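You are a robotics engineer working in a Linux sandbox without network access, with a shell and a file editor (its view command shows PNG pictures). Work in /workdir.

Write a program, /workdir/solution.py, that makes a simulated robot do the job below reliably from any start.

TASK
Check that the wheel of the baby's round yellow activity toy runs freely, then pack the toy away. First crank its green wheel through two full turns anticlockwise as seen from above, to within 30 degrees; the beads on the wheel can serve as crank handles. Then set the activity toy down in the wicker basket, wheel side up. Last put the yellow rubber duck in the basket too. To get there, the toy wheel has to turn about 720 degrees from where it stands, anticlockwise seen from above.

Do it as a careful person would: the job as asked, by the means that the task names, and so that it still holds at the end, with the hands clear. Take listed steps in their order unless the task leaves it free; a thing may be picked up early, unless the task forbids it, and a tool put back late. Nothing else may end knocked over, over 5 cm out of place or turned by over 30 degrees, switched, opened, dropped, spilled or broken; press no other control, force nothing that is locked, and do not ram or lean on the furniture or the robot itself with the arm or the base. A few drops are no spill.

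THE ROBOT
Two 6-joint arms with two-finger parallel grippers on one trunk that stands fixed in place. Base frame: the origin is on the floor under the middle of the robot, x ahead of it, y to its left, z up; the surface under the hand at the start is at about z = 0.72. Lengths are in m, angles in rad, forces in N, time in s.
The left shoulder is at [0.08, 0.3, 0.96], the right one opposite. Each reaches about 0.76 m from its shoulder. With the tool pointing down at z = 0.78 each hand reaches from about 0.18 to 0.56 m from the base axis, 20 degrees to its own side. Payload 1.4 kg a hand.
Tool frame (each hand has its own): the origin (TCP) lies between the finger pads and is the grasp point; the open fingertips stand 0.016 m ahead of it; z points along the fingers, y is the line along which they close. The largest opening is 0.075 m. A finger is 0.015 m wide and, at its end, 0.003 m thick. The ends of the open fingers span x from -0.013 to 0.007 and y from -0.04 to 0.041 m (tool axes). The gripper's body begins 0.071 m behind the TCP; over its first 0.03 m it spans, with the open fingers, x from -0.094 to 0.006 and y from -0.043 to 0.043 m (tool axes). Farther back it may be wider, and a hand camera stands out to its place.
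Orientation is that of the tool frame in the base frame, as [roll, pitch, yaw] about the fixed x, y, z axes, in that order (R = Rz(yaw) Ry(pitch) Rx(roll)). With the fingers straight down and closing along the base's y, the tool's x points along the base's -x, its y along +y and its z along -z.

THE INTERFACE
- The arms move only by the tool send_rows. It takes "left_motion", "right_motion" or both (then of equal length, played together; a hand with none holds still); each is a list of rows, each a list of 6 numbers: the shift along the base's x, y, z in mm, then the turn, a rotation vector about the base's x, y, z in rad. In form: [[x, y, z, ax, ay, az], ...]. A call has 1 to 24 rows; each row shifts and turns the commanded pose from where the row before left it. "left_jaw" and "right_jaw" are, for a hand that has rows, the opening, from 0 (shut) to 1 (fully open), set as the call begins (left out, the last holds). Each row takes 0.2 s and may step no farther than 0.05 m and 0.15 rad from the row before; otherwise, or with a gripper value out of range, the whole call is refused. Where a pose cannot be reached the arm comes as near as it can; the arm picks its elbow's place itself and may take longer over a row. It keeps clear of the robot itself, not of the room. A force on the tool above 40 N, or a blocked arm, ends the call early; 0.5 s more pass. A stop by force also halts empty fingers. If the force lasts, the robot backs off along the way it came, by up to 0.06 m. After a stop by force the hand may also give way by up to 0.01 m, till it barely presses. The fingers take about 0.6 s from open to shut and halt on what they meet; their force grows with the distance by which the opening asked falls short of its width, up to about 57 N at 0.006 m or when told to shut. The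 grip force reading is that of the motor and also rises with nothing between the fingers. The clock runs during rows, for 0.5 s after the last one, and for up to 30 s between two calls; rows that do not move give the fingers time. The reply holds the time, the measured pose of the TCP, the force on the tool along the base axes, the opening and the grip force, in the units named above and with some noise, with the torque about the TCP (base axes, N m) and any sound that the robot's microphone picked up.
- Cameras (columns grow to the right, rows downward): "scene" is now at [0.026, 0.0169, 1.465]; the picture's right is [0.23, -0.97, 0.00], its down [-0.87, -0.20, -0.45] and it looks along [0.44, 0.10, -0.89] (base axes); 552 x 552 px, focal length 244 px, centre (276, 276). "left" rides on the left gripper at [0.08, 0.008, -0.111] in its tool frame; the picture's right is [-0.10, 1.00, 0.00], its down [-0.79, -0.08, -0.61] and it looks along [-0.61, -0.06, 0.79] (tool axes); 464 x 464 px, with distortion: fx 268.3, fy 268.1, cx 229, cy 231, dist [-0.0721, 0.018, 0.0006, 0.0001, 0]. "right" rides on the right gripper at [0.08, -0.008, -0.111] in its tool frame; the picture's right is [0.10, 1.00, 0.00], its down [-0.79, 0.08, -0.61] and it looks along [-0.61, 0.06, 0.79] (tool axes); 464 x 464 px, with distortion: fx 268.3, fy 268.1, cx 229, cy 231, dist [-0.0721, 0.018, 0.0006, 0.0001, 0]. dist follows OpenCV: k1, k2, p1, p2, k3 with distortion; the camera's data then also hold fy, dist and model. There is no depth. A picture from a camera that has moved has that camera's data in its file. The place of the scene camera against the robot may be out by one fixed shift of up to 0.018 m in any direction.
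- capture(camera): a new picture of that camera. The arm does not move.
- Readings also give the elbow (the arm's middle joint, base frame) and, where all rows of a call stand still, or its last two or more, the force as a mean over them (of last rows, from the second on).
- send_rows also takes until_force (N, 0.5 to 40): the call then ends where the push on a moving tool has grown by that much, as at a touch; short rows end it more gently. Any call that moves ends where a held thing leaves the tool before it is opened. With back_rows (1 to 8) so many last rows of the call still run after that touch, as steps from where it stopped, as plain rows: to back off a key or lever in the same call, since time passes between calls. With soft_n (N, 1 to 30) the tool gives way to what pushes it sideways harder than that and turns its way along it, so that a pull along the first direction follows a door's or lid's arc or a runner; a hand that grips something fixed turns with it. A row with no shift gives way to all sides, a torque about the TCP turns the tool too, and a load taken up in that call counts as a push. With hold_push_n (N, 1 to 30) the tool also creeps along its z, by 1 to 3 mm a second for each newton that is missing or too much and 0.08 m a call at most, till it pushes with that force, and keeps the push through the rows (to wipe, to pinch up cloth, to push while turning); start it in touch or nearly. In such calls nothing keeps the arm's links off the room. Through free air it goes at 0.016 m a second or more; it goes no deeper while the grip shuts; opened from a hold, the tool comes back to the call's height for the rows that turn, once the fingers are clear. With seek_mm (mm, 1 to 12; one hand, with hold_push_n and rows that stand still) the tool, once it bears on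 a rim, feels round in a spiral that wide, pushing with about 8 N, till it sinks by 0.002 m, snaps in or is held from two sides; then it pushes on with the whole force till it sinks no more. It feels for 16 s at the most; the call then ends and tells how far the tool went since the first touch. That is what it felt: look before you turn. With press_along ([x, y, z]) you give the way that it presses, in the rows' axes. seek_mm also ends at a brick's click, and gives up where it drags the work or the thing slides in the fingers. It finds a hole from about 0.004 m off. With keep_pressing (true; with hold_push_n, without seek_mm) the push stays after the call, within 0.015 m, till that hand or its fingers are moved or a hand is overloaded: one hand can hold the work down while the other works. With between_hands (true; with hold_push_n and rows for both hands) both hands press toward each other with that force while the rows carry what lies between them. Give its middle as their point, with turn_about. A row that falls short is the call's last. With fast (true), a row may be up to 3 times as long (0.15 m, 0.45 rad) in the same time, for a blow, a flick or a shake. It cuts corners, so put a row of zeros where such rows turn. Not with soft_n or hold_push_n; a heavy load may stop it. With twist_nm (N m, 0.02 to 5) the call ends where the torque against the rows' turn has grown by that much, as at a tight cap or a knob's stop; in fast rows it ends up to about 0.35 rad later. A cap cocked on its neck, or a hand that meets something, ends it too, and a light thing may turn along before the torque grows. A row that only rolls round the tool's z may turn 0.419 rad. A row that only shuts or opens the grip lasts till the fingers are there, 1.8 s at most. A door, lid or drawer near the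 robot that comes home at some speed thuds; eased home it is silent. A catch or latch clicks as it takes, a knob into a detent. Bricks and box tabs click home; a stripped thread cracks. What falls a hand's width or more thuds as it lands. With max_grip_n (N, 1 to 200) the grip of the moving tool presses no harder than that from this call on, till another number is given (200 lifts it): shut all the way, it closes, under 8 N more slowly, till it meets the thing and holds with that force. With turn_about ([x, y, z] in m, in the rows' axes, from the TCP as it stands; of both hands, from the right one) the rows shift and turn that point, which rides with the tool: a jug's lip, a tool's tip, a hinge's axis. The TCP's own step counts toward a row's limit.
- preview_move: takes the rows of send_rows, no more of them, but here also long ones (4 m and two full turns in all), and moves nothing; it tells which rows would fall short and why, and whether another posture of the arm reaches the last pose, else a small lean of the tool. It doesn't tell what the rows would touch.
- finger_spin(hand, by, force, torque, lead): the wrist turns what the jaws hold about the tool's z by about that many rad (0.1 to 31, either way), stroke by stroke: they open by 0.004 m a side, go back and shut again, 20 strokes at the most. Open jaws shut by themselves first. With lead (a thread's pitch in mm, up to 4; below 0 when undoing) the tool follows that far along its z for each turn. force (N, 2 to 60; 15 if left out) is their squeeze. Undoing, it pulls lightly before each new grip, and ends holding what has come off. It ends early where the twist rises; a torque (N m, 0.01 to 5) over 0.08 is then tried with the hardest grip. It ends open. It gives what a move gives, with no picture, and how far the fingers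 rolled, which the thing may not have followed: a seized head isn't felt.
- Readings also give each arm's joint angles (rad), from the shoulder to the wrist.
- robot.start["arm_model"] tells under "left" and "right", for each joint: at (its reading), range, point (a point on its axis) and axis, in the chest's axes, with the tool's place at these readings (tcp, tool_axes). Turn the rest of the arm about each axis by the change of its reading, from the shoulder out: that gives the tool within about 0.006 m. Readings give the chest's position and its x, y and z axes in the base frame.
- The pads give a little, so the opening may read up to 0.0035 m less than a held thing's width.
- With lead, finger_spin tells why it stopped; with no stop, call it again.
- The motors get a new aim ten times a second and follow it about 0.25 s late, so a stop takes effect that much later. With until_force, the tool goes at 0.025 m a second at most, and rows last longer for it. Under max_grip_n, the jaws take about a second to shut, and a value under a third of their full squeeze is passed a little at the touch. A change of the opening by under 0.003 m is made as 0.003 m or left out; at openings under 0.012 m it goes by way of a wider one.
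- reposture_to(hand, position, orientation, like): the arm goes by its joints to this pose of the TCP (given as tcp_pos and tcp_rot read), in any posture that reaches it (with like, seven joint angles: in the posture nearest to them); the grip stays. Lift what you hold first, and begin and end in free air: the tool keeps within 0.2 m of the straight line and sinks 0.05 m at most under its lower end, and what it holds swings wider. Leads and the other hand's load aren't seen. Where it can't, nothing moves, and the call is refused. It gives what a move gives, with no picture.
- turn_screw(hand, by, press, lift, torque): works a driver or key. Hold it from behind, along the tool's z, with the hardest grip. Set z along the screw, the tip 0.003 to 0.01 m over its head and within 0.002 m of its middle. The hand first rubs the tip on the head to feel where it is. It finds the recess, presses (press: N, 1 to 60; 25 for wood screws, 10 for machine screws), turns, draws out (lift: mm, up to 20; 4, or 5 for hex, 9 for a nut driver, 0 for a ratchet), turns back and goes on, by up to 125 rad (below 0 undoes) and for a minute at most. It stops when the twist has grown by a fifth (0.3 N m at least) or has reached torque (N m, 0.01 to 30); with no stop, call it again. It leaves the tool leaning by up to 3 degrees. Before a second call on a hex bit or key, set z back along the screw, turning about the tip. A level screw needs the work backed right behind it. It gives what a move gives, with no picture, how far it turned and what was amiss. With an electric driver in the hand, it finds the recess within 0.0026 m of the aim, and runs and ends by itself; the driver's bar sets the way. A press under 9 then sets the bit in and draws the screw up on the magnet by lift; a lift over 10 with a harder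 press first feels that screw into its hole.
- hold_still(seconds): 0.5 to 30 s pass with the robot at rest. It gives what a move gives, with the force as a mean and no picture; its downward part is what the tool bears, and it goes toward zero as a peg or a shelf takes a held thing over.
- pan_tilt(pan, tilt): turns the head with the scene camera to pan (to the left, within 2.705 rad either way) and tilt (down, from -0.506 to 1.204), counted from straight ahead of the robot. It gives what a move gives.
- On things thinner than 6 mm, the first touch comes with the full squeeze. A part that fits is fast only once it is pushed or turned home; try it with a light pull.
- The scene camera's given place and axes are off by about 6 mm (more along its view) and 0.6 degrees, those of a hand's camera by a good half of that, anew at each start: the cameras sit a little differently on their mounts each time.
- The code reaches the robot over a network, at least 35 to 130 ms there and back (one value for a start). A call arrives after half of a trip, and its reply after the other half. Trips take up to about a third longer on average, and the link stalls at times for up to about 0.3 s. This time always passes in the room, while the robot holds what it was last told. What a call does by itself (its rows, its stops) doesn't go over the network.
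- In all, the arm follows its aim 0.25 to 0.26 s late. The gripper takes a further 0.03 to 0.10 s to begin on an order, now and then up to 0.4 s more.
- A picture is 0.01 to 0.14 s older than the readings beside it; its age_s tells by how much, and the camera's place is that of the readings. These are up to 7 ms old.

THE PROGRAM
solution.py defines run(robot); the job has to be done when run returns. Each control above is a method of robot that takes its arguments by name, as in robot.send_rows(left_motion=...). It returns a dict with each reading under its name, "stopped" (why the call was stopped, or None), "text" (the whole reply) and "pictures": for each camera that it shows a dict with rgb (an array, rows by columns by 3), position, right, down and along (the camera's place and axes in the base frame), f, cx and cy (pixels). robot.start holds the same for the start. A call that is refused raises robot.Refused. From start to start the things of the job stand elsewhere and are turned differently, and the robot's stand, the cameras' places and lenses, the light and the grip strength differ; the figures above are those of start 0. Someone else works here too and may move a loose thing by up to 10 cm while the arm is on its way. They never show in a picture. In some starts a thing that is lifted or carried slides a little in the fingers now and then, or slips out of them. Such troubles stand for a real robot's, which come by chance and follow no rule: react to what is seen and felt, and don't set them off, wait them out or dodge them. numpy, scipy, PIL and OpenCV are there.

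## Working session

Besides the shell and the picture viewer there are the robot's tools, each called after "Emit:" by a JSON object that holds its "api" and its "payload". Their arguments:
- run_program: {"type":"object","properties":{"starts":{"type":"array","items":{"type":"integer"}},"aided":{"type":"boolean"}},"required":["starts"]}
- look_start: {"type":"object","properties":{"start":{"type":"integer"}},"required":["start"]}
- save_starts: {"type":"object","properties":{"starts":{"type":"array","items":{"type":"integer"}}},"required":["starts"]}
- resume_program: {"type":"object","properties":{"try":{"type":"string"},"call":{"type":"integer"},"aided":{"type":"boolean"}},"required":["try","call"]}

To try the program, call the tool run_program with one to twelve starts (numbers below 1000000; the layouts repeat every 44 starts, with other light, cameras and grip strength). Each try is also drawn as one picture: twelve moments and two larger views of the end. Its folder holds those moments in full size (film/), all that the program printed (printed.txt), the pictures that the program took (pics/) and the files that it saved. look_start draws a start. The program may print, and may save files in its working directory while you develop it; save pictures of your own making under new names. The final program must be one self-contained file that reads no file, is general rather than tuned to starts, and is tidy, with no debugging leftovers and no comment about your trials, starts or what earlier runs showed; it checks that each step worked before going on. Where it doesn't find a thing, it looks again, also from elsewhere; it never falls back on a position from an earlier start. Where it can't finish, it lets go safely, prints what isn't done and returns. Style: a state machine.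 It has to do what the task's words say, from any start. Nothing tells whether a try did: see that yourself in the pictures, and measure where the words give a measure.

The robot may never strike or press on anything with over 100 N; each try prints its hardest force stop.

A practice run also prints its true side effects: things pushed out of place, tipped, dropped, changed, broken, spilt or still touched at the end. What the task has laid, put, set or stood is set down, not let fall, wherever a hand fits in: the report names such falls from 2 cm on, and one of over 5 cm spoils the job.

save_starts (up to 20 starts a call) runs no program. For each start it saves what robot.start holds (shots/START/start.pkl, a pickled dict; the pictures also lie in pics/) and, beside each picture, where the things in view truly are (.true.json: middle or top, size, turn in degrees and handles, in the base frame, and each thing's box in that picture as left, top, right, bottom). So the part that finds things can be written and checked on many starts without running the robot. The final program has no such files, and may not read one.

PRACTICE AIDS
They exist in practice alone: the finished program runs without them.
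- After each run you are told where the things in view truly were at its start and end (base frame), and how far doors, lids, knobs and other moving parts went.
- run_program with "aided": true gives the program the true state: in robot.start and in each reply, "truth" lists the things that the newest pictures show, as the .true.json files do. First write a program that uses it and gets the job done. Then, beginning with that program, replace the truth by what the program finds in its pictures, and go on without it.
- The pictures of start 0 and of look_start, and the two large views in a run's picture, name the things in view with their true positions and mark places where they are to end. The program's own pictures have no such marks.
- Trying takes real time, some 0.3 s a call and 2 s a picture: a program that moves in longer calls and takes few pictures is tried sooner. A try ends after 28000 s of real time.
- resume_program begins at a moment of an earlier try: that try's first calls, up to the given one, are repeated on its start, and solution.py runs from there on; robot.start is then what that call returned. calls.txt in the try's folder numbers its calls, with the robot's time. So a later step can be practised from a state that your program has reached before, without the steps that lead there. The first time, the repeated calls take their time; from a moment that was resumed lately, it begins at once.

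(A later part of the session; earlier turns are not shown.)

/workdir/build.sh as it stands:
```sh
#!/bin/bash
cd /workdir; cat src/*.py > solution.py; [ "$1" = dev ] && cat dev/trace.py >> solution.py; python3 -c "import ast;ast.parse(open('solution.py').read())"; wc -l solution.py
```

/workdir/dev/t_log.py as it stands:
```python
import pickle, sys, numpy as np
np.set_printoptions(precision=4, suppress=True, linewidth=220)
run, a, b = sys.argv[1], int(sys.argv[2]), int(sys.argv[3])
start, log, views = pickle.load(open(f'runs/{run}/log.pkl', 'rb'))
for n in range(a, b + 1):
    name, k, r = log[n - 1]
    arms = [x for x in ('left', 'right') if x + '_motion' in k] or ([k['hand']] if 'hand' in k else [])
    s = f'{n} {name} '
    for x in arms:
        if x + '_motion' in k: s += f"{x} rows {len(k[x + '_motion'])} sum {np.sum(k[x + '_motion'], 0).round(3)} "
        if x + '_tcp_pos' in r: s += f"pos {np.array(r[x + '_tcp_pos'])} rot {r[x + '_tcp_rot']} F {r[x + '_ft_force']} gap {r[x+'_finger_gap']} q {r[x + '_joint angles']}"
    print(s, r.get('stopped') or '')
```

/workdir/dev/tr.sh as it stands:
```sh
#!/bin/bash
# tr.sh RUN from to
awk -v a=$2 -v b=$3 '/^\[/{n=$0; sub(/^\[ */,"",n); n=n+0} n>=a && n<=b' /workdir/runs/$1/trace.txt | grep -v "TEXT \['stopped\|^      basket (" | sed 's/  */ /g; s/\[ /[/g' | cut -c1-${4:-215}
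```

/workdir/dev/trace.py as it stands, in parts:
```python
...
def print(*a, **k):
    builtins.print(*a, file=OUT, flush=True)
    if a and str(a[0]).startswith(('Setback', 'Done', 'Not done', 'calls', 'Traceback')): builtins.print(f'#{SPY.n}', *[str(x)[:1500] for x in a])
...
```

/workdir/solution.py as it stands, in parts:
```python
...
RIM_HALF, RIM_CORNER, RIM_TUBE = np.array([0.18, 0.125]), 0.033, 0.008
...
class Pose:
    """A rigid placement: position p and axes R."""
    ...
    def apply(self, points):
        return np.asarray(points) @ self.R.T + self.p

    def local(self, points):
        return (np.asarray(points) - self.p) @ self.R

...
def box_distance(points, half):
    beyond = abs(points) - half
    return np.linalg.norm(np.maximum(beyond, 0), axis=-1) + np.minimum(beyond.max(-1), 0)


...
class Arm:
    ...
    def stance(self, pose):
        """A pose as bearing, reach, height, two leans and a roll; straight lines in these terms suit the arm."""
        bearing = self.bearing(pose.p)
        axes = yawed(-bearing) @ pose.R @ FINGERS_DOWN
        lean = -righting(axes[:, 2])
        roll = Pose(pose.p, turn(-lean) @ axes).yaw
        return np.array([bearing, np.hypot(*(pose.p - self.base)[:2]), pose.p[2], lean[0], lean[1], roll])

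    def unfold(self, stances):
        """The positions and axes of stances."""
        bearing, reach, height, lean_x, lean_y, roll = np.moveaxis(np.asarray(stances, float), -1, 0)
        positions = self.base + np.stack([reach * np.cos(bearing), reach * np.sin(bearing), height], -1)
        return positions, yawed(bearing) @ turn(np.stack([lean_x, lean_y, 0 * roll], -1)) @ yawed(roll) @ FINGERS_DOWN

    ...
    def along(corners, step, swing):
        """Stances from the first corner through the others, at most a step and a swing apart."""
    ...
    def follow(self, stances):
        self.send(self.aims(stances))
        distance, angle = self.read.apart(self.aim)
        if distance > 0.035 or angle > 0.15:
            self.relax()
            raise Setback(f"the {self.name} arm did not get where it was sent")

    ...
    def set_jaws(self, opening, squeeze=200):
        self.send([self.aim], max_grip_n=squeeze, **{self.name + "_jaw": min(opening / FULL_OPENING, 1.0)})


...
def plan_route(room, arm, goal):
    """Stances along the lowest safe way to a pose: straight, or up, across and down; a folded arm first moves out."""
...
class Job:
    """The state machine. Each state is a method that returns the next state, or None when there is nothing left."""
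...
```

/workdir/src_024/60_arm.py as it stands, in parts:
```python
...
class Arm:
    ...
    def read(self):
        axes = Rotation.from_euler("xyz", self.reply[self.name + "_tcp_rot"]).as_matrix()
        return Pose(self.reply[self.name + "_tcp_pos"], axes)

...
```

```bash
cd /workdir; grep -n "basket by head\|\] lift\|\] crank\|carry\|Setback\|lowered" runs/025_start109/trace.txt | cut -c1-150; echo;  grep -n "basket by head\|\] lift\|\] crank\|carry\|Setback\|lowered" runs/025_start65/trace.txt | cut -c1-150
```

```text
2:      basket by head (array([0.392, 0.157, 0.725]), -1.6, 0.96)
5:      basket by head (array([0.392, 0.157, 0.726]), -1.2, 0.81)
9:      basket by head (array([0.397, 0.14 , 0.719]), -1.6, 0.96)
24:[ 35   40.0] lift
26:[ 37   41.9] carry_to_table
28:      lowered: miss [ 12.5   4.5 -10.5] trail [ 4.  -0.1 10.4] z [16.6 14.9 12.2  9.9  5.8  1.1 -2.5 -5.4 -6.4 -7.2 -7.5] Fz [-0.6, -0.4, -0.6, 0.9
32:      basket by head (array([0.396, 0.14 , 0.719]), -1.6, 0.96)
46:[ 83   87.0] crank
58:[127  131.9] crank
72:[163  168.7] crank
86:[189  196.2] crank
100:[217  224.7] crank
115:[259  264.0] crank
118:      basket by head (array([0.397, 0.14 , 0.719]), -1.7, 0.89)
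132:[293  304.2] lift
134:[296  307.9] carry_to_basket
136:      basket by head (array([0.397, 0.144, 0.716]), -0.6, 0.77)
139:Setback: the activity toy slipped out of the left hand
142:      basket by head (array([0.397, 0.144, 0.719]), -0.6, 0.96)
159:[333  359.4] lift
160:[334  361.2] carry_to_table
161:      lowered: miss [  6.8   5.  -15.2] trail [ 7.1  3.8 13.7] z [ 24.8  21.2  18.3  13.7  10.7   6.5   1.6  -2.2  -6.1  -9.5 -11.4 -11.7 -11.8] F
165:      basket by head (array([0.397, 0.144, 0.719]), -0.6, 0.96)
179:[379  420.7] lift
180:[380  422.5] carry_to_basket
181:      basket by head (array([0.398, 0.144, 0.718]), -0.5, 0.79)
182:      lowered: miss [ 1.6 -0.6 -2.5] trail [ 2.6 -2.1 10.5] z [145.2 123.2  99.6  76.4  53.5  30.2  19.4  15.3  12.1   8.6   4.1  -0.5  -3.9  -4.2
186:      basket by head (array([0.397, 0.144, 0.719]), -0.6, 0.94)
195:      basket by head (array([0.397, 0.144, 0.719]), -0.6, 0.94)

2:      basket by head (array([0.405, 0.149, 0.714]), -0.8, 0.81)
5:      basket by head (array([0.404, 0.149, 0.714]), -0.7, 0.65)
9:      basket by head (array([0.396, 0.137, 0.719]), -0.8, 0.81)
23:[ 36   42.2] lift
25:[ 38   44.2] carry_to_table
27:      lowered: miss [  7.3   4.6 -10.5] trail [ 3.   0.6 10.5] z [19.2 16.1 12.7  8.6  5.   0.4 -3.8 -7.  -7.6 -7.9 -8.2] Fz [-1.5, -0.3, 0.4, -0.5
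31:      basket by head (array([0.395, 0.137, 0.72 ]), -0.9, 0.76)
45:[ 87   91.6] crank
61:[125  129.0] crank
75:[151  157.6] crank
90:[184  190.2] crank
104:[209  216.7] crank
118:[241  248.8] crank
121:      basket by head (array([0.395, 0.139, 0.72 ]), -0.5, 0.7)
135:[277  292.1] lift
137:[280  295.8] carry_to_basket
139:      basket by head (array([0.395, 0.142, 0.718]), 0.1, 0.66)
140:      lowered: miss [7.3 0.1 8.2] trail [ 3.1  0.7 13.2] z [139.8 116.6  93.8  71.9  49.2  27.3  15.4  11.8   8.7   7.    6.6   6.1   5.7] Fz [0.3
144:      basket by head (array([0.397, 0.142, 0.719]), 0.3, 0.8)
158:[323  347.7] lift
159:[324  349.5] carry_to_table
160:      lowered: miss [  4.9   3.3 -14.1] trail [ 5.5  2.8 10.8] z [ 25.3  22.2  17.6  13.7   9.5   6.4   2.3  -2.5  -5.6  -9.5  -9.8 -10.4] Fz [-0.
164:      basket by head (array([0.397, 0.142, 0.719]), 0.3, 0.76)
178:[364  404.4] lift
179:[365  406.3] carry_to_basket
180:      basket by head (array([0.395, 0.142, 0.72 ]), 0.3, 0.67)
181:      lowered: miss [ 1.2 -0.8  1.6] trail [ 2.  -2.5 10.6] z [146.2 122.6  99.1  75.7  53.1  28.9  17.6  13.6  10.6   5.8   2.5  -0.   -0.5  -1.1
185:      basket by head (array([0.397, 0.142, 0.719]), 0.2, 0.8)
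```

```bash
cd /workdir; python3 dev/t_log.py 025_start109 292 306 | cut -c1-230; dev/tr.sh 025_start109 290 312 | cut -c1-200
```

```text
292 capture  
293 send_rows left rows 1 sum [0. 0. 0. 0. 0. 0.] pos [ 0.5097 -0.0752  0.7814] rot [-3.088, 0.601, -3.114] F [-5.0, 4.0, 0.7] gap 0.0562 q [0.754, 1.131, 0.0, 0.937, 0.586, 1.937, 0.672] 
294 send_rows left rows 6 sum [ 0.  0. 45.  0.  0.  0.] pos [ 0.501  -0.0698  0.7979] rot [-3.122, 0.548, -3.14] F [-6.6, 5.2, -3.2] gap 0.0562 q [0.752, 1.119, 0.0, 0.871, 0.719, 1.92, 0.672] 
295 send_rows left rows 6 sum [-31.82 -31.82  10.     0.     0.     0.  ] pos [ 0.4704 -0.0968  0.8141] rot [-3.133, 0.546, 3.138] F [2.4, -2.2, -2.6] gap 0.0562 q [0.829, 1.114, 0.0, 0.815, 0.817, 1.957, 0.745] 
296 capture  
297 preview_move left rows 23 sum [-33.664 242.972 114.517   0.009  -0.042  -0.356]  
298 send_rows left rows 23 sum [-33.664 242.972 114.517   0.009  -0.042  -0.356] pos [0.4365 0.1414 0.94  ] rot [-3.135, 0.59, 2.794] F [2.7, -1.4, -0.5] gap 0.0562 q [0.403, 0.175, 0.0, 1.861, 0.518, 1.595, 0.047] 
299 capture  
300 capture  
301 send_rows left rows 2 sum [ -5.321   0.614 -28.483   0.013   0.028   0.005] pos [0.4324 0.1416 0.9157] rot [-3.136, 0.567, 2.793] F [0.8, -0.8, 1.4] gap 0.0562 q [0.407, 0.201, 0.0, 1.92, 0.456, 1.597, 0.049] 
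302 send_rows left rows 2 sum [  1.002  -0.167 -22.444  -0.002  -0.001  -0.   ] pos [0.4334 0.1415 0.8936] rot [-3.135, 0.572, 2.794] F [0.5, -0.8, 1.5] gap 0.0562 q [0.405, 0.229, 0.0, 1.979, 0.361, 1.595, 0.049] 
303 send_rows left rows 2 sum [  1.002  -0.165 -22.444  -0.002  -0.001  -0.   ] pos [0.4358 0.1405 0.8718] rot [-3.133, 0.579, 2.794] F [-0.3, -0.1, 0.7] gap 0.0566 q [0.405, 0.271, 0.0, 2.025, 0.267, 1.595, 0.049] 
304 send_rows left rows 2 sum [  1.003  -0.164 -22.444  -0.002  -0.001  -0.   ] pos [0.4401 0.1383 0.8737] rot [-3.133, 0.6, 2.795] F [0.3, 1.3, 0.6] gap 0.0 q [0.407, 0.271, 0.0, 2.026, 0.244, 1.595, 0.049] stopped in row 1 (left
305 send_rows left rows 1 sum [0. 0. 0. 0. 0. 0.] pos [0.4401 0.1383 0.8736] rot [-3.133, 0.6, 2.795] F [0.4, -0.6, -0.3] gap 0.0 q [0.407, 0.271, 0.0, 2.026, 0.244, 1.595, 0.049] 
306 send_rows left rows 1 sum [0. 0. 0. 0. 0. 0.] pos [0.4401 0.1382 0.8737] rot [-3.133, 0.6, 2.795] F [0.3, -0.3, -0.4] gap 0.0679 q [0.407, 0.271, 0.0, 2.026, 0.244, 1.595, 0.049] 
[293 304.2] lift
 #296 activity toy NOT SEEN 
[296 307.9] carry_to_basket
 #299 toy q 0.59 at [0.44 0.141 0.908] yaw 7 lean 0.8 in tool [2. -0.3 13.6] turned 725.2 skew [0.7 3.8] gap 0.0562 
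 basket by head (array([0.397, 0.144, 0.716]), -0.6, 0.77)
 STOP stopped in row 1 (left hand): the held thing left the tool; the commanded pose is now the measured one
Setback: the activity toy slipped out of the left hand
[304 318.5] recover
[306 320.5] survey
 basket by head (array([0.397, 0.144, 0.719]), -0.6, 0.96)
[310 327.2] decide
[310 327.2] search
 #313 toy q 0.84 at [0.44 0.137 0.748] yaw 7 lean 0.0 in tool [-94.2 -2. 213.6] miss [-84.7 40.2 198.5] turned 723.0 skew [0.5 3. ] gap 0.0679 
```

```bash
cd /workdir; cat dev/t_slip.py; python3 dev/t_slip.py 2>&1 | cut -c1-200 | tail -40
```

```text
import glob,re,sys
for f in sorted(glob.glob('/workdir/runs/*/trace.txt')):
    if f.split('/')[3] < (sys.argv[1] if len(sys.argv)>1 else '0'): continue
    L=open(f).read().split('\n'); plan=None
    for i,l in enumerate(L):
        if 'plan ' in l: plan=l.strip()
        if l.endswith('] lift'):
            j=i+1; out='ok'; seen=[]
            while j<len(L) and not re.search(r'\] (release|recover)',L[j]):
                if 'Setback' in L[j]: out='SLIP '+re.sub(r'\(.*','',L[j])[9:]+' in '+[x for x in L[i:j] if x.startswith('[')][-1].split()[-1]+(' thud' if 'thud' in L[j-1] else '')
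                m=re.search(r'in tool (\[.*?\])',L[j])
                if m: seen.append(m.group(1))
                j+=1
            m=re.search(r'in tool (\[.*?\]) miss (\[.*?\])',L[i-1])
            print(f.split('/')[3][:12].ljust(12),re.sub(r'cost \S+ |stroke \S+ |activity |rubber |plan ','',plan).ljust(40),m and m.group(1),m and m.group(2),seen[-1:],out)
024_start110 left toy yaw 27 tilt 0 stop False        [-1.6 -1.2 11.5] [ 0.9  0.9 -0.9] ['[-1.7  0.  11.2]'] ok
024_start110 right duck yaw 16 tilt 8 stop True       [-3.2  0.4  3.1] [0.9 0.2 0.2] [] ok
024_start110 left duck yaw 104 tilt 0 stop False      [-3.5 -2.3  5. ] [-1.8  1.5  2. ] [] ok
024_start111 right toy yaw -62 tilt 0 stop True       [-1.4  1.6 11.9] [-0.5 -1.6 -0.5] ['[-1.3 -0.1 11.9]'] ok
024_start111 left toy yaw 100 tilt 0 stop False       [-2.2  0.5 11.6] [ 0.3 -0.5 -0.8] ['[-2.7 -0.2 11.5]'] ok
024_start111 right duck yaw -5 tilt 32 stop True      [-3.2  0.2  1.8] [ 1.4 -0.2 -0.6] [] ok
024_start111 left duck yaw -115 tilt -8 stop False    [-4.7  0.6  2.1] [ 0.5  0.9 -0.8] [] ok
024_start112 left toy yaw 104 tilt 0 stop False       [-1.8 -0.3 12. ] [-0.1  0.4 -0.4] ['[-2.   0.2 11.8]'] ok
024_start112 right duck yaw 18 tilt 32 stop True      [-4.7  0.1  3.4] [-0.7 -0.4  0. ] [] ok
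024_start112 left duck yaw -109 tilt -8 stop False    [-5.5 -0.9  4.6] [ 1.5 -0.1  1.8] [] ok
024_start113 left toy yaw 8 tilt 0 stop False         [-1.9 -0.4 12.8] [0.4 0.1 0.4] ['[-1.8 -0.2 11.9]'] ok
024_start113 right duck yaw -1 tilt 56 stop True      [-3.4  1.4  2.2] [ 1.2 -1.3  0.1] [] ok
024_start113 left duck yaw 39 tilt 16 stop False      [-3.2  0.2  3.4] [ 0.7 -0.2  0.6] [] ok
024_start114 left toy yaw -3 tilt 24 stop False       [ 0.6 -1.3 14.9] [0.6 1.6 0.4] ['[ 1.8 -0.2 14.4]'] ok
024_start114 right duck yaw 29 tilt 32 stop True      [-4.  -0.   2.9] [ 0.   0.  -0.1] [] ok
024_start114 left duck yaw -101 tilt -8 stop False    [-4.7 -0.1  2.4] [ 0.7  0.3 -0.5] [] ok
024_start115 right toy yaw 112 tilt 0 stop False      [-2.2 -1.  11.5] [-0.5 -0.8 -0.9] ['[-2.2  0.  11.2]'] ok
024_start115 right duck yaw -30 tilt 24 stop False    [-4.7  1.4  2.7] [-1.1 -1.  -0.6] [] ok
025_start106 left toy yaw -4 tilt 8 stop True         [-0.3  0.6 12.9] [-0.3 -0.8 -0.4] ['[-0.3 -0.1 12.8]'] ok
025_start106 left toy yaw 6 tilt 8 stop False         [-0.7  0.  13.7] [ 0.1 -0.1  0.4] ['[-0.9 -0.1 13.6]'] ok
025_start106 right duck yaw 36 tilt 40 stop True      [-2.7 -0.7  4.7] [-0.5  0.5  2.1] [] ok
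025_start106 left duck yaw -102 tilt -8 stop False    [-4.4  0.6  0.3] [ 0.3  0.9 -2.7] [] ok
025_start109 right toy yaw 0 tilt 32 stop True        [ 2.6  0.  13.8] [ 0.2  0.1 -0. ] ['[ 2.7 -0.1 13.6]'] ok
025_start109 left toy yaw 40 tilt 32 stop False       [ 2.2  0.7 14. ] [-0.3 -0.7 -0.1] ['[ 2.  -0.3 13.6]'] SLIP the activity toy slipped out of the left hand in carry_to_basket
025_start109 right duck yaw -13 tilt 40 stop True     [-2.1  0.2  2.5] [ 1.7 -0.6  0.8] [] ok
025_start109 left duck yaw -106 tilt -8 stop False    [-4.8  0.6  0.5] [ 0.7  1.1 -2.4] [] ok
025_start116 left toy yaw 16 tilt 24 stop False       [ 3.5  0.6 13.9] [ 1.6 -1.2  0.7] ['[ 3.4 -0.3 13.9]'] ok
025_start116 right duck yaw 77 tilt 0 stop True       [-4.2 -1.1  1.9] [-1.1  0.2 -1.1] [] ok
025_start116 left duck yaw 106 tilt -8 stop False     [-1.8 -0.7  5.4] [0.6 2.5 2. ] [] ok
025_start118 right toy yaw -11 tilt 16 stop True      [-1.1 -0.3 13.9] [-1.3 -0.1 -0.3] ['[-0.6 -0.1 13.6]'] ok
025_start118 left toy yaw 32 tilt 16 stop False       [ 1.3 -0.8 14.3] [1.  0.6 0.6] ['[ 1.2 -0.1 13.4]'] ok
025_start118 right duck yaw 97 tilt 0 stop True       [-4.  -0.6  3.6] [-0.6  0.   0.6] [] ok
025_start118 left duck yaw 112 tilt -8 stop False     [-4.2 -0.5  0.7] [-0.7 -0.4 -2.3] [] ok
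025_start65  right toy yaw 0 tilt 32 stop True        [ 2.8  0.6 14.1] [ 0.4 -0.5  0.3] ['[ 4.   0.1 14.7]'] ok
025_start65  left toy yaw 20 tilt 24 stop False       [ 2.4  0.5 14. ] [ 0.7 -0.8  0.3] ['[ 1.4 -0.2 14.1]'] ok
025_start65  right duck yaw -13 tilt 40 stop True     [-3.6 -0.6  3.2] [0.3 0.5 0.4] [] ok
025_start65  left duck yaw -106 tilt 0 stop False     [-4.4 -1.2  1.8] [ 0.9 -0.9 -1.2] [] ok
025_start74  left toy yaw 36 tilt 24 stop False       [ 2.7 -0.4 14. ] [1.2 0.4 0.5] ['[ 2.6 -0.1 13.8]'] ok
025_start74  right duck yaw -83 tilt 0 stop True      [-3.6  3.3 -0.4] [-3.3 -0.4 -3.4] [] ok
025_start74  left duck yaw 111 tilt -8 stop False     [-2.5  2.   4.2] [2.5 0.9 1. ] [] ok
```

```bash
cd /workdir; cat src/30_toy.py src/35_duck.py
```

```text
# ---------------------------------------------------------------- seeing the toy

def slab_outline(eye, centre, radius, half_height, squareness, flatness, count):
    """The outline, seen from `eye`, of a rounded slab (a superellipsoid)."""
    ring = circle(count)
    ring /= (abs(ring) ** squareness).sum(1, keepdims=True) ** (1 / squareness)
    side = np.stack([np.cos(np.linspace(-1.5, 1.5, 161)), np.sin(np.linspace(-1.5, 1.5, 161))], 1)
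    side /= (abs(side) ** flatness).sum(1, keepdims=True) ** (1 / flatness)
    sight = (eye - centre) / [radius, radius, half_height]
    across = np.sign(ring) * abs(ring) ** (squareness - 1) @ sight[:2]
    facing = np.outer(across, side[:, 0] ** (flatness - 1))
    facing += sight[2] * np.sign(side[:, 1]) * abs(side[:, 1]) ** (flatness - 1)
    rim = side[np.argmax(facing > 1, 1)]
    return centre + np.c_[ring * rim[:, :1] * radius, rim[:, 1] * half_height]


def ball_outline(eye, centre, radius, count):
    sight = unit(eye - centre)
    first = unit(np.cross([0.0, 1.0, 0.0], sight))
    return centre + radius * circle(count) @ [first, np.cross(sight, first)]


def bead_centres(dial):
    """The red, the blue and the white bead in the toy's frame, for wheel angles of any shape."""
    angles = np.add.outer(dial, np.arange(3) * 2 * np.pi / 3)
    return np.stack([BEAD_CIRCLE * np.cos(angles), BEAD_CIRCLE * np.sin(angles), np.full_like(angles, BEAD_Z)], -1)


def toy_outlines(eye, dial):
    """Outlines of the toy's parts: (name, points, points a little further on, colour mix that falls outward)."""
    loops = [("body", slab_outline(eye, np.array([0, 0.002, 0.0165]), 0.0863, 0.0165, 2.48, 3.8, 90), (0.5, 0.5, -1)),
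             ("wheel", slab_outline(eye, WHEEL_CENTRE, 0.0283, 0.0054, 2, 3, 48), (-1, 1, 0))]
    loops += [("key", slab_outline(eye, key, KEY_RADIUS, 0.004, 2, 3, 20), (1, -1, 0)) for key in KEYS]
    loops += [("bead", ball_outline(eye, bead, 0.0057, 12), mix)
              for bead, mix in zip(bead_centres(dial), ((1, -1, 0), (0, -1, 1), (0.5, 0, 0.5)))]
    parts = [(name, loop, loop + 0.01 * (np.roll(loop, -1, 0) - np.roll(loop, 1, 0)), mix) for name, loop, mix in loops]
    for a, b in zip(LABEL, np.roll(LABEL, -1, 0)):
        row = a + np.outer(np.linspace(0.1, 0.9, 12), b - a)
        parts.append(("label", row, row + 0.01 * (b - a), (0, 0, 1)))
    return parts


def match_toy(view, centre, axes):
    """The best turn of the toy and of its wheel about a wheel centre: (score, pose, dial)."""
    colours, angles = view.colours, np.radians(np.arange(0, 360, 4))
    spot = np.c_[np.r_[[[0, 0]], circle(6)], np.zeros(7)]
    turns = axes @ yawed(angles)

    def share(colour, points):
        placed = centre + np.einsum("aij,pj->api", turns, points - WHEEL_CENTRE)
        return sample(colours[colour], view.project(placed)).mean(1)

    keys = np.concatenate([key + 0.006 * spot for key in KEYS])
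    label = LABEL.mean(0) + (LABEL - LABEL.mean(0)) * 0.8
    label = np.r_[label, (label + np.roll(label, 1, 0)) / 2]
    score = share("red", keys) + 0.3 * (share("pale", label) - share("yellow", label))
    best = np.argmax(score + 0.3 * (np.roll(score, 1) + np.roll(score, -1)))
    pose = Pose(centre - turns[best] @ WHEEL_CENTRE, turns[best])
    pixels = view.project(pose.apply(bead_centres(angles)[:, :, None] + 0.003 * spot))
    beads = sum(weight * sample(colours[colour], pixels[:, k]).mean(1)
                for k, (colour, weight) in enumerate((("red", 1), ("blue", 1), ("pale", 0.4))))
    beads = beads + np.roll(beads, 1) + np.roll(beads, -1)
    return score[best] + beads.max() / 7, pose, angles[beads.argmax()]


def refine_toy(view, pose, dial):
    """Fit the toy's outlines to the picture; a Sighting, or None if they do not agree with it."""
    size = view.focal[0] / np.linalg.norm(pose.p - view.pose.p) / 1000
    brightest = view.rgb.max(-1)
    for reach in (max(3, 7 * size), max(2.5, 4 * size), 3, 2):
        parts = []
        for name, part, ahead, mix in toy_outlines(pose.local(view.pose.p), dial):
            pixels = view.project(pose.apply(part))
            normal = outward(pixels, view.project(pose.apply(ahead)))
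            edge, found = find_edges(view, view.rgb @ np.float32(mix), pixels, normal,
                                     reach if name in ("body", "wheel", "key") else min(reach, 3 * size + 1), 22)
            outside = sample(brightest, edge + 2.5 * normal)
            found &= outside > (0.3 if name == "bead" else 0.45) * sample(brightest, edge - 2.5 * normal)
            parts.append(([name] * len(part), part, edge, normal, found))
        names, points, edges, normals, clear = (np.concatenate(column) for column in zip(*parts))
        if clear.sum() < 40:
            return None
        points, on_wheel = points[clear], (names == "bead")[clear, None]

        def moved(x):
            return pose * Pose(x[:3], turn(x[3:6]))

        def project(x):
            return view.project(moved(x).apply(np.where(on_wheel, points @ yawed(x[6]).T, points)))

        x, miss = fit_edges(project, edges[clear], normals[clear], [0.02] * 3 + [0.1, 0.1, 0.3, 0.3], reach / 4)
        pose, dial = moved(x), dial + x[6]
    fitting = np.zeros(len(names), bool)
    fitting[clear] = abs(miss) < 1.0
    shares = {name: fitting[names == name].mean() for name in ("body", "wheel", "key", "bead", "label")}
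    if shares["wheel"] < 0.3 or shares["bead"] < 0.2 or shares["key"] + shares["label"] < 0.5:
        return None
    return Sighting(pose, np.mean(list(shares.values())), wrap(dial))


def see_toy(view, underside, expected=None):
    """The toy in a hand camera's picture, with its underside near that height; `expected` is (pose, wheel angle)."""
    best = refine_toy(view, *expected) if expected else None
    wheels = cv2.morphologyEx(view.colours["green"], cv2.MORPH_CLOSE, np.ones((5, 5), np.uint8))
    for blob in blobs(wheels, 150)[:6]:
        hull = cv2.convexHull(blob)[:, 0]
        middle = (hull.min(0) + hull.max(0)) / 2
        around = middle + (hull - middle) * 1.25
        if sample(view.colours["yellow"], around).mean() < 0.25:
            continue
        rays = view.rays(hull)
        distance = 2 * WHEEL_RADIUS / np.linalg.norm(rays[:, None] - rays, axis=-1).max()
        centres = [view.on_level(middle, underside + WHEEL_CENTRE[2]), view.pose.p + distance * view.rays(middle)]
        leans = [np.eye(3)] + [turn([*way, 0]) for way in np.r_[0.35 * circle(6), 0.7 * circle(10)]]
        level = [match_toy(view, centre, leans[0]) for centre in centres]
        for guesses in (level, (match_toy(view, centres[1], lean) for lean in leans[1:])):
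            ranked = sorted(guesses, key=lambda guess: -guess[0])[:3]
            for _, pose, dial in ranked:
                fit = refine_toy(view, pose, dial)
                if fit and fit.quality > (best.quality if best else 0):
                    best = fit
                if best and best.quality > 0.65:
                    return best
    return best


def spot_toy(view, underside):
    """The toy's rough pose from afar: a green wheel in the middle of a yellow disc."""
    wheels = cv2.morphologyEx(view.colours["green"], cv2.MORPH_CLOSE, np.ones((5, 5), np.uint8))
    ring, best = np.c_[circle(24), np.zeros(24)], None
    for blob in blobs(wheels, 30):
        centre = view.on_level((blob.min(0) + blob.max(0)) / 2, underside + WHEEL_CENTRE[2])
        wheel, body, beyond = (sample(view.colours[colour], view.project(centre + radius * ring)).mean()
                               for colour, radius in (("green", 0.015), ("yellow", 0.042), ("yellow", 0.13)))
        if wheel > 0.2 and body - beyond > (best.quality if best else 0.3):
            best = Sighting(match_toy(view, centre, np.eye(3))[1], body - beyond)
    return best


# ---------------------------------------------------------------- seeing the duck

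def duck_parts_hit(eye, rays):
    """For rays from `eye` in the duck's frame: which of its ellipsoids each one meets."""
    sight, ways = (eye[..., None, :] - DUCK[:, :3]) / DUCK[:, 3:], unit(rays[..., None, :] / DUCK[:, 3:])
    return (sight * sight).sum(-1) - (sight * ways).sum(-1) ** 2 < 1


def duck_outline(eye):
    """The duck's outline seen from `eye`: points, and points a little further on."""
    loops = []
    for centre, radii in zip(DUCK[:, :3], DUCK[:, 3:]):
        sight = (eye - centre) / radii
        nearness = 1 / (sight @ sight)
        loops.append(centre + radii * (sight * nearness + ball_outline(sight, 0.0, np.sqrt(1 - nearness), 36)))
    loops = np.array(loops)
    free = ~(duck_parts_hit(eye, loops - eye) & ~np.eye(len(DUCK), dtype=bool)[:, None]).any(-1)
    loops[..., 2] = np.maximum(loops[..., 2], 0)
    return loops[free], (loops + 0.01 * (np.roll(loops, -1, 1) - np.roll(loops, 1, 1)))[free]


def duck_depth(axes):
    """How far the duck reaches below its middle when it is turned like this."""
    up = axes[2]
    depth = (np.linalg.norm(DUCK[:, 3:] * up, axis=1) - (DUCK[:, :3] - DUCK_MIDDLE) @ up).max()
    return DUCK_MIDDLE[2] if up[2] > 0.98 else depth


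def duck_colours(view):
    return np.max([view.colours[colour] for colour in ("yellow", "glare", "beak")], 0)


def duck_places(view, floor, covered):
    """Where the duck's middle may be, judged by the bearing and the size of the patches that have its colours."""
    places = []
    for blob in blobs(cv2.morphologyEx(duck_colours(view) * (1 - covered), cv2.MORPH_OPEN, np.ones((3, 3))), 60):
        ray, on_floor = view.rays(blob.mean(0)), view.on_level(blob.mean(0), floor + DUCK_MIDDLE[2])
        solid_angle = len(blob) * (ray @ view.pose.R[:, 2]) ** 3 / view.focal.prod()
        by_size = view.pose.p + ray * np.sqrt(DUCK_AREA / solid_angle)
        if 0.2 < solid_angle * np.sum((on_floor - view.pose.p) ** 2) / DUCK_AREA < 3:
            places.append(on_floor)
        if ray[2] > -0.5 and abs(by_size[2] - on_floor[2]) < 0.025:
            places.append(by_size)
    return [place for place in places if np.hypot(*place[:2]) < 1.0]


def match_duck(view, middle, turns, unknown):
    """Poses of the duck near `middle` that explain the picture's colours, the best first: (score, pose)."""
    eye, cell = view.pose.p, 0.004
    sight = unit(middle - eye)
    first = unit(np.cross(view.pose.R[:, 1], sight))
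    plane = np.array([first, np.cross(sight, first)]) * cell

    def grid(half):
        return middle + np.stack(np.meshgrid(*[np.arange(-half, half + 1)] * 2), -1) @ plane

    pixels = view.project(grid(24))
    beak = sample(view.colours["beak"], pixels)
    known = view.holds(pixels) * (1 - sample(unknown, pixels))
    evidence = np.float32((2 * sample(duck_colours(view), pixels) - 1) * known)
    rays, matches = grid(15) - eye, []
    for axes in turns:
        hit = duck_parts_hit((eye - middle) @ axes + DUCK_MIDDLE, rays @ axes)
        body = np.float32(hit.any(-1))
        score = cv2.matchTemplate(evidence, 2 * body - cv2.dilate(body, np.ones((5, 5))), cv2.TM_CCORR)
        score += 2 * cv2.matchTemplate(np.float32(beak * known), np.float32(hit[..., 1]), cv2.TM_CCORR)
        row, column = np.unravel_index(score.argmax(), score.shape)
        place = middle + np.array([column - 9, row - 9]) @ plane
        matches.append((score.max() / (2 * body.sum()), Pose(place - axes @ DUCK_MIDDLE, axes)))
    return sorted(matches, key=lambda match: -match[0])


def refine_duck(view, guess, hidden, lean):
    """Fit the duck's outline, which need not show where the picture is `hidden`; `lean` is the doubt of its upright."""
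    glow = view.balanced @ np.float32([0.4, 0.6, -1]) / (view.balanced @ np.float32([0.4, 0.6, 1]) + 30)
    brightest = view.rgb.max(-1)
    middle = guess.apply(DUCK_MIDDLE)
    size = view.focal[0] / np.linalg.norm(middle - view.pose.p) / 1000
    height_doubt = 0.004 + 0.025 * np.linalg.norm((middle - view.pose.p)[:2])
    x = np.zeros(6)

    def moved(x):
        return guess.turned(x[3:], middle).shifted(x[:3])

    for reach in (max(3, 6 * size), max(2.5, 4 * size), 3, 2):
        pose = moved(x)
        points, ahead = duck_outline(pose.local(view.pose.p))
        pixels = view.project(pose.apply(points))
        normals = outward(pixels, view.project(pose.apply(ahead)))
        edges, clear = find_edges(view, glow, pixels, normals, reach, 0.1)
        clear &= sample(brightest, edges + 2.5 * normals) > 0.25 * sample(brightest, edges - 2.5 * normals)
        if clear.sum() < 20:
            return None
        x, miss = fit_edges(lambda x: view.project(moved(x).apply(points[clear])), edges[clear], normals[clear],
                            [0.02, 0.02, height_doubt, lean, lean, 0.3], max(reach / 4, 0.8), x)
    fitting = np.zeros(len(points), bool)
    fitting[clear] = abs(miss) < max(0.8, 0.8 * size)
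    open_view = (sample(hidden, pixels + 2.5 * normals) < 0.5) | fitting
    return Sighting(moved(x), fitting.sum() / max(open_view.sum(), 0.6 * len(points)))


def toy_cover(view, toy):
    """The part of the picture that the toy fills, if its pose is known."""
    covered = np.zeros(view.rgb.shape[:2], np.float32)
    if toy is not None and view.pose.local(toy.p)[2] > 0.08:
        outline = slab_outline(toy.local(view.pose.p), np.array([0, 0.002, 0.0165]), 0.091, 0.02, 2.48, 3.8, 40)
        cv2.fillPoly(covered, [np.int32(view.project(toy.apply(outline)))], 1.0)
    return covered


def see_duck(view, floor, covered, expected=None):
    """The duck outside the covered part of a picture: where expected, else standing or else lying at that height.

    Only where it is expected may the robot's dark fingers hide a part of it, since other yellow things lie about.
    """
    unknown = np.maximum(covered, view.colours["dark"])
    near = expected and refine_duck(view, expected, unknown, 0.3 if expected.lean > 0.2 else 0.03)
    if near and near.quality > 0.7:
        return near
    upright = yawed(np.radians(np.arange(0, 360, 15)))
    tipped = turn(np.c_[np.r_[0.8 * circle(6), 1.5 * circle(10), 2.2 * circle(6), [[np.pi, 0]]], np.zeros(23)])
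    best, needed = (near, near.quality + 0.05) if near and near.quality > 0.5 else (None, 0.5)
    places = duck_places(view, floor, covered)[:5]
    for turns, lean in ((upright, 0.03), ((upright[::2, None] @ tipped).reshape(-1, 3, 3), 0.3)):
        for place in places:
            hidden = unknown if expected and np.linalg.norm(place - expected.apply(DUCK_MIDDLE)) < 0.04 else covered
            for score, pose in match_duck(view, place, turns, unknown)[:8]:
                fit = refine_duck(view, pose, hidden, lean) if score > 0.3 else None
                if fit and fit.quality > needed:
                    best, needed = fit, fit.quality
        needed = max(needed + 0.2, 0.7)
        if needed > 0.95:
            break
    return best


def spot_duck(view, covered):
    """The duck's rough pose from afar, where it is known by its standing free on the pale table."""
    patches = np.uint8(duck_colours(view) * (1 - covered) > 0)
    count, labels = cv2.connectedComponents(patches)
    rings = cv2.dilate(np.uint16(labels), np.ones((7, 7))) * (1 - cv2.dilate(patches, np.ones((3, 3))))
    pale = np.bincount(rings.ravel(), np.maximum(view.colours["pale"], covered).ravel(), count)
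    hemmed_in = pale < 0.7 * np.bincount(rings.ravel(), minlength=count)
    seen = see_duck(view, TABLE_Z, np.maximum(covered, hemmed_in[labels] * patches))
    if seen:
        middle = seen.pose.apply(DUCK_MIDDLE)
        seen.pose = seen.pose.shifted(view.on_level(view.project(middle), TABLE_Z + duck_depth(seen.pose.R)) - middle)
    return seen
```

```bash
cd /workdir; python3 dev/t_slip.py 014 2>&1 | grep -c "ok$"; python3 dev/t_slip.py 014 2>&1 | grep SLIP | sed 's/\[.*\]//' | cut -c1-200; python3 - <<'E'
import glob,pickle,re,numpy as np
for f in sorted(glob.glob('/workdir/runs/*/log.pkl')):
    r=f.split('/')[3]
    if r<'014' or r.startswith('014_start27'): continue
    try: start,log,views=pickle.load(open(f,'rb'))
    except Exception as e: continue
    tr=open(f.replace('log.pkl','trace.txt')).read()
    lifts=[int(x) for x in re.findall(r'\[\s*(\d+)\s+[\d.]+\] lift',tr)]
    recs=[int(x) for x in re.findall(r'slipped out.*\n\[\s*(\d+)\s+[\d.]+\] recover',tr)]
    for n in recs:
        l=max(x for x in lifts if x<=n)
        name,k,rep=log[n-1]; h='left' if 'left_motion' in k else 'right'
        p0=np.array(log[l-1][2][h+'_tcp_pos']); p=np.array(rep[h+'_tcp_pos'])
        print(r,'dt %.1f'%(rep['time_s']-log[l-1][2]['time_s']),'rise %.3f'%(p[2]-p0[2]),'dist %.3f'%np.linalg.norm((p-p0)[:2]),'gap0',log[l-1][2][h+'_finger_gap'],(rep.get('stopped') or '')[:30])
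E
```

```text
161
014_start23  right duck yaw 26 tilt 32 stop True      None None  SLIP the rubber duck slipped out of the right hand in lift
014_start27  right toy yaw 101 tilt 0 stop False       SLIP the basket is not in view in carry_to_basket
014_start27  right toy yaw 80 tilt 0 stop False        SLIP the basket is not in view in carry_to_basket
014_start27  right toy yaw 110 tilt 0 stop False       SLIP the basket is not in view in carry_to_basket
014_start27  right toy yaw 110 tilt 0 stop False       SLIP the activity toy slipped out of the right hand in lift
014_start27  right toy yaw 110 tilt 0 stop False       SLIP the basket is not in view in carry_to_basket
014_start27  right toy yaw 108 tilt 0 stop False       SLIP the activity toy slipped out of the right hand in carry_to_basket thud
014_start27  right toy yaw 108 tilt 0 stop False       SLIP the activity toy slipped out of the right hand in lift
014_start27  right toy yaw 108 tilt 0 stop False       SLIP the basket is not in view in carry_to_basket
014_start27  right toy yaw 108 tilt 0 stop False       SLIP the basket is not in view in carry_to_basket
014_start27  right toy yaw 108 tilt 0 stop False       SLIP the basket is not in view in carry_to_basket
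014_start27  right toy yaw 97 tilt 0 stop False        SLIP the basket is not in view in carry_to_basket
014_start27  right toy yaw 108 tilt 0 stop False       SLIP the basket is not in view in carry_to_basket
014_start31  right duck yaw 45 tilt 0 stop True        SLIP the rubber duck slipped out of the right hand in carry_to_table
021_start67  right toy yaw -52 tilt 0 stop True        SLIP the activity toy slipped out of the right hand in carry_to_table
021_start72  right duck yaw 79 tilt 0 stop True        SLIP the rubber duck slipped out of the right hand in carry_to_table
022_start101 left duck yaw -110 tilt 0 stop False      SLIP the rubber duck slipped out of the left hand in carry_to_basket thud
022_start103 left toy yaw 101 tilt 0 stop False        SLIP the activity toy slipped out of the left hand in lift
022_start103 left toy yaw 102 tilt 0 stop False        SLIP the activity toy slipped out of the left hand in lift
022_start93  left duck yaw -3 tilt 16 stop False       SLIP the rubber duck slipped out of the left hand in lift
022_start95  left toy yaw 44 tilt 16 stop False        SLIP the activity toy slipped out of the left hand in lift
022_start95  left toy yaw 34 tilt 16 stop False        SLIP the activity toy slipped out of the left hand in lift
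022_start95  right duck yaw -3 tilt 16 stop True       SLIP the rubber duck slipped out of the right hand in lift
022_start99  right toy yaw 73 tilt 0 stop True         SLIP the activity toy slipped out of the right hand in lift
022_start99  left duck yaw -112 tilt 0 stop False      SLIP the rubber duck slipped out of the left hand in lift
024_start102 right toy yaw -32 tilt 0 stop False       SLIP the activity toy slipped out of the right hand in lift
025_start109 left toy yaw 40 tilt 32 stop False        SLIP the activity toy slipped out of the left hand in carry_to_basket
014_start23 dt 2.5 rise 0.027 dist 0.004 gap0 0.0419 stopped in row 6 (right hand):
014_start31 dt 4.3 rise 0.034 dist 0.101 gap0 0.0421 stopped in row 6 (right hand):
021_start67 dt 4.5 rise 0.034 dist 0.098 gap0 0.0559 stopped in row 6 (right hand):
021_start72 dt 4.2 rise 0.037 dist 0.106 gap0 0.0422 stopped in row 7 (right hand):
022_start101 dt 6.1 rise 0.154 dist 0.090 gap0 0.0422 stopped in row 13 (left hand):
022_start103 dt 2.8 rise 0.035 dist 0.005 gap0 0.0559 stopped in row 6 (left hand): 
022_start103 dt 2.7 rise 0.035 dist 0.004 gap0 0.0559 stopped in row 6 (left hand): 
022_start93 dt 2.9 rise 0.034 dist 0.005 gap0 0.0423 stopped in row 6 (left hand): 
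022_start95 dt 2.4 rise 0.039 dist 0.001 gap0 0.056 stopped in row 6 (left hand): 
022_start95 dt 1.5 rise 0.029 dist 0.006 gap0 0.0556 stopped in row 6 (left hand): 
022_start95 dt 2.7 rise 0.040 dist 0.001 gap0 0.0423 stopped in row 6 (right hand):
022_start99 dt 2.9 rise 0.036 dist 0.005 gap0 0.0559 stopped in row 6 (right hand):
022_start99 dt 2.9 rise 0.033 dist 0.005 gap0 0.0418 stopped in row 6 (left hand): 
024_start102 dt 2.1 rise 0.033 dist 0.004 gap0 0.056 stopped in row 6 (right hand):
025_start109 dt 14.3 rise 0.092 dist 0.225 gap0 0.0562 stopped in row 1 (left hand): 
```

```bash
cd /workdir; cat > dev/drop.py <<'E'


# ---- development: let go on purpose over the basket's rim, to practise the recovery
CASES = {0: ('toy', 0.0), 1: ('toy', -0.03), 2: ('toy', 0.03), 3: ('duck', 0.0), 4: ('duck', -0.02), 5: ('duck', 0.06)}
_travel = Job.travel
def travel(self, arm, goal):
    key = int(round(self.robot.start['left_ft_force'][0] * 10)) % 3 + CASE_BASE
    kind, inside = CASES[key]
    thing = getattr(self, kind)
    if arm.load is thing and not self.plan.stopovers and not getattr(self, 'dropped', False):
        route = plan_route(self.room, arm, goal)
        fine = arm.along([arm.stance(arm.tool), *route], 0.004, 0.1)
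        depth = [-box_distance(self.room.basket.local((Pose(*arm.unfold(s)) * arm.in_hand).apply(thing.middle))[:2], RIM_HALF - RIM_TUBE) for s in fine]
        k = int(np.argmax(np.array(depth) > inside))
        if k:
            self.dropped = True
            builtins.print('DROP', kind, inside)
            arm.follow(fine[:k + 1][::-1][::5][::-1])
            arm.set_jaws(0.075)
    _travel(self, arm, goal)
Job.travel = travel
E
./build.sh dev; (echo; echo "CASE_BASE = 0"; cat dev/drop.py) >> solution.py; python3 - <<'E'
import pickle
for i in range(32):
    s=pickle.load(open(f'/workdir/shots/{i}/start.pkl','rb')); print(i,int(round(s['left_ft_force'][0]*10))%3,end=' | ')
E
```

```text
1765 solution.py
0 0 | 1 2 | 2 2 | 3 0 | 4 0 | 5 2 | 6 2 | 7 1 | 8 0 | 9 0 | 10 0 | 11 1 | 12 2 | 13 1 | 14 1 | 15 1 | 16 0 | 17 2 | 18 0 | 19 0 | 20 0 | 21 0 | 22 1 | 23 0 | 24 1 | 25 0 | 26 1 | 27 1 | 28 1 | 29 1 | 30 2 | 31 1 | 
```

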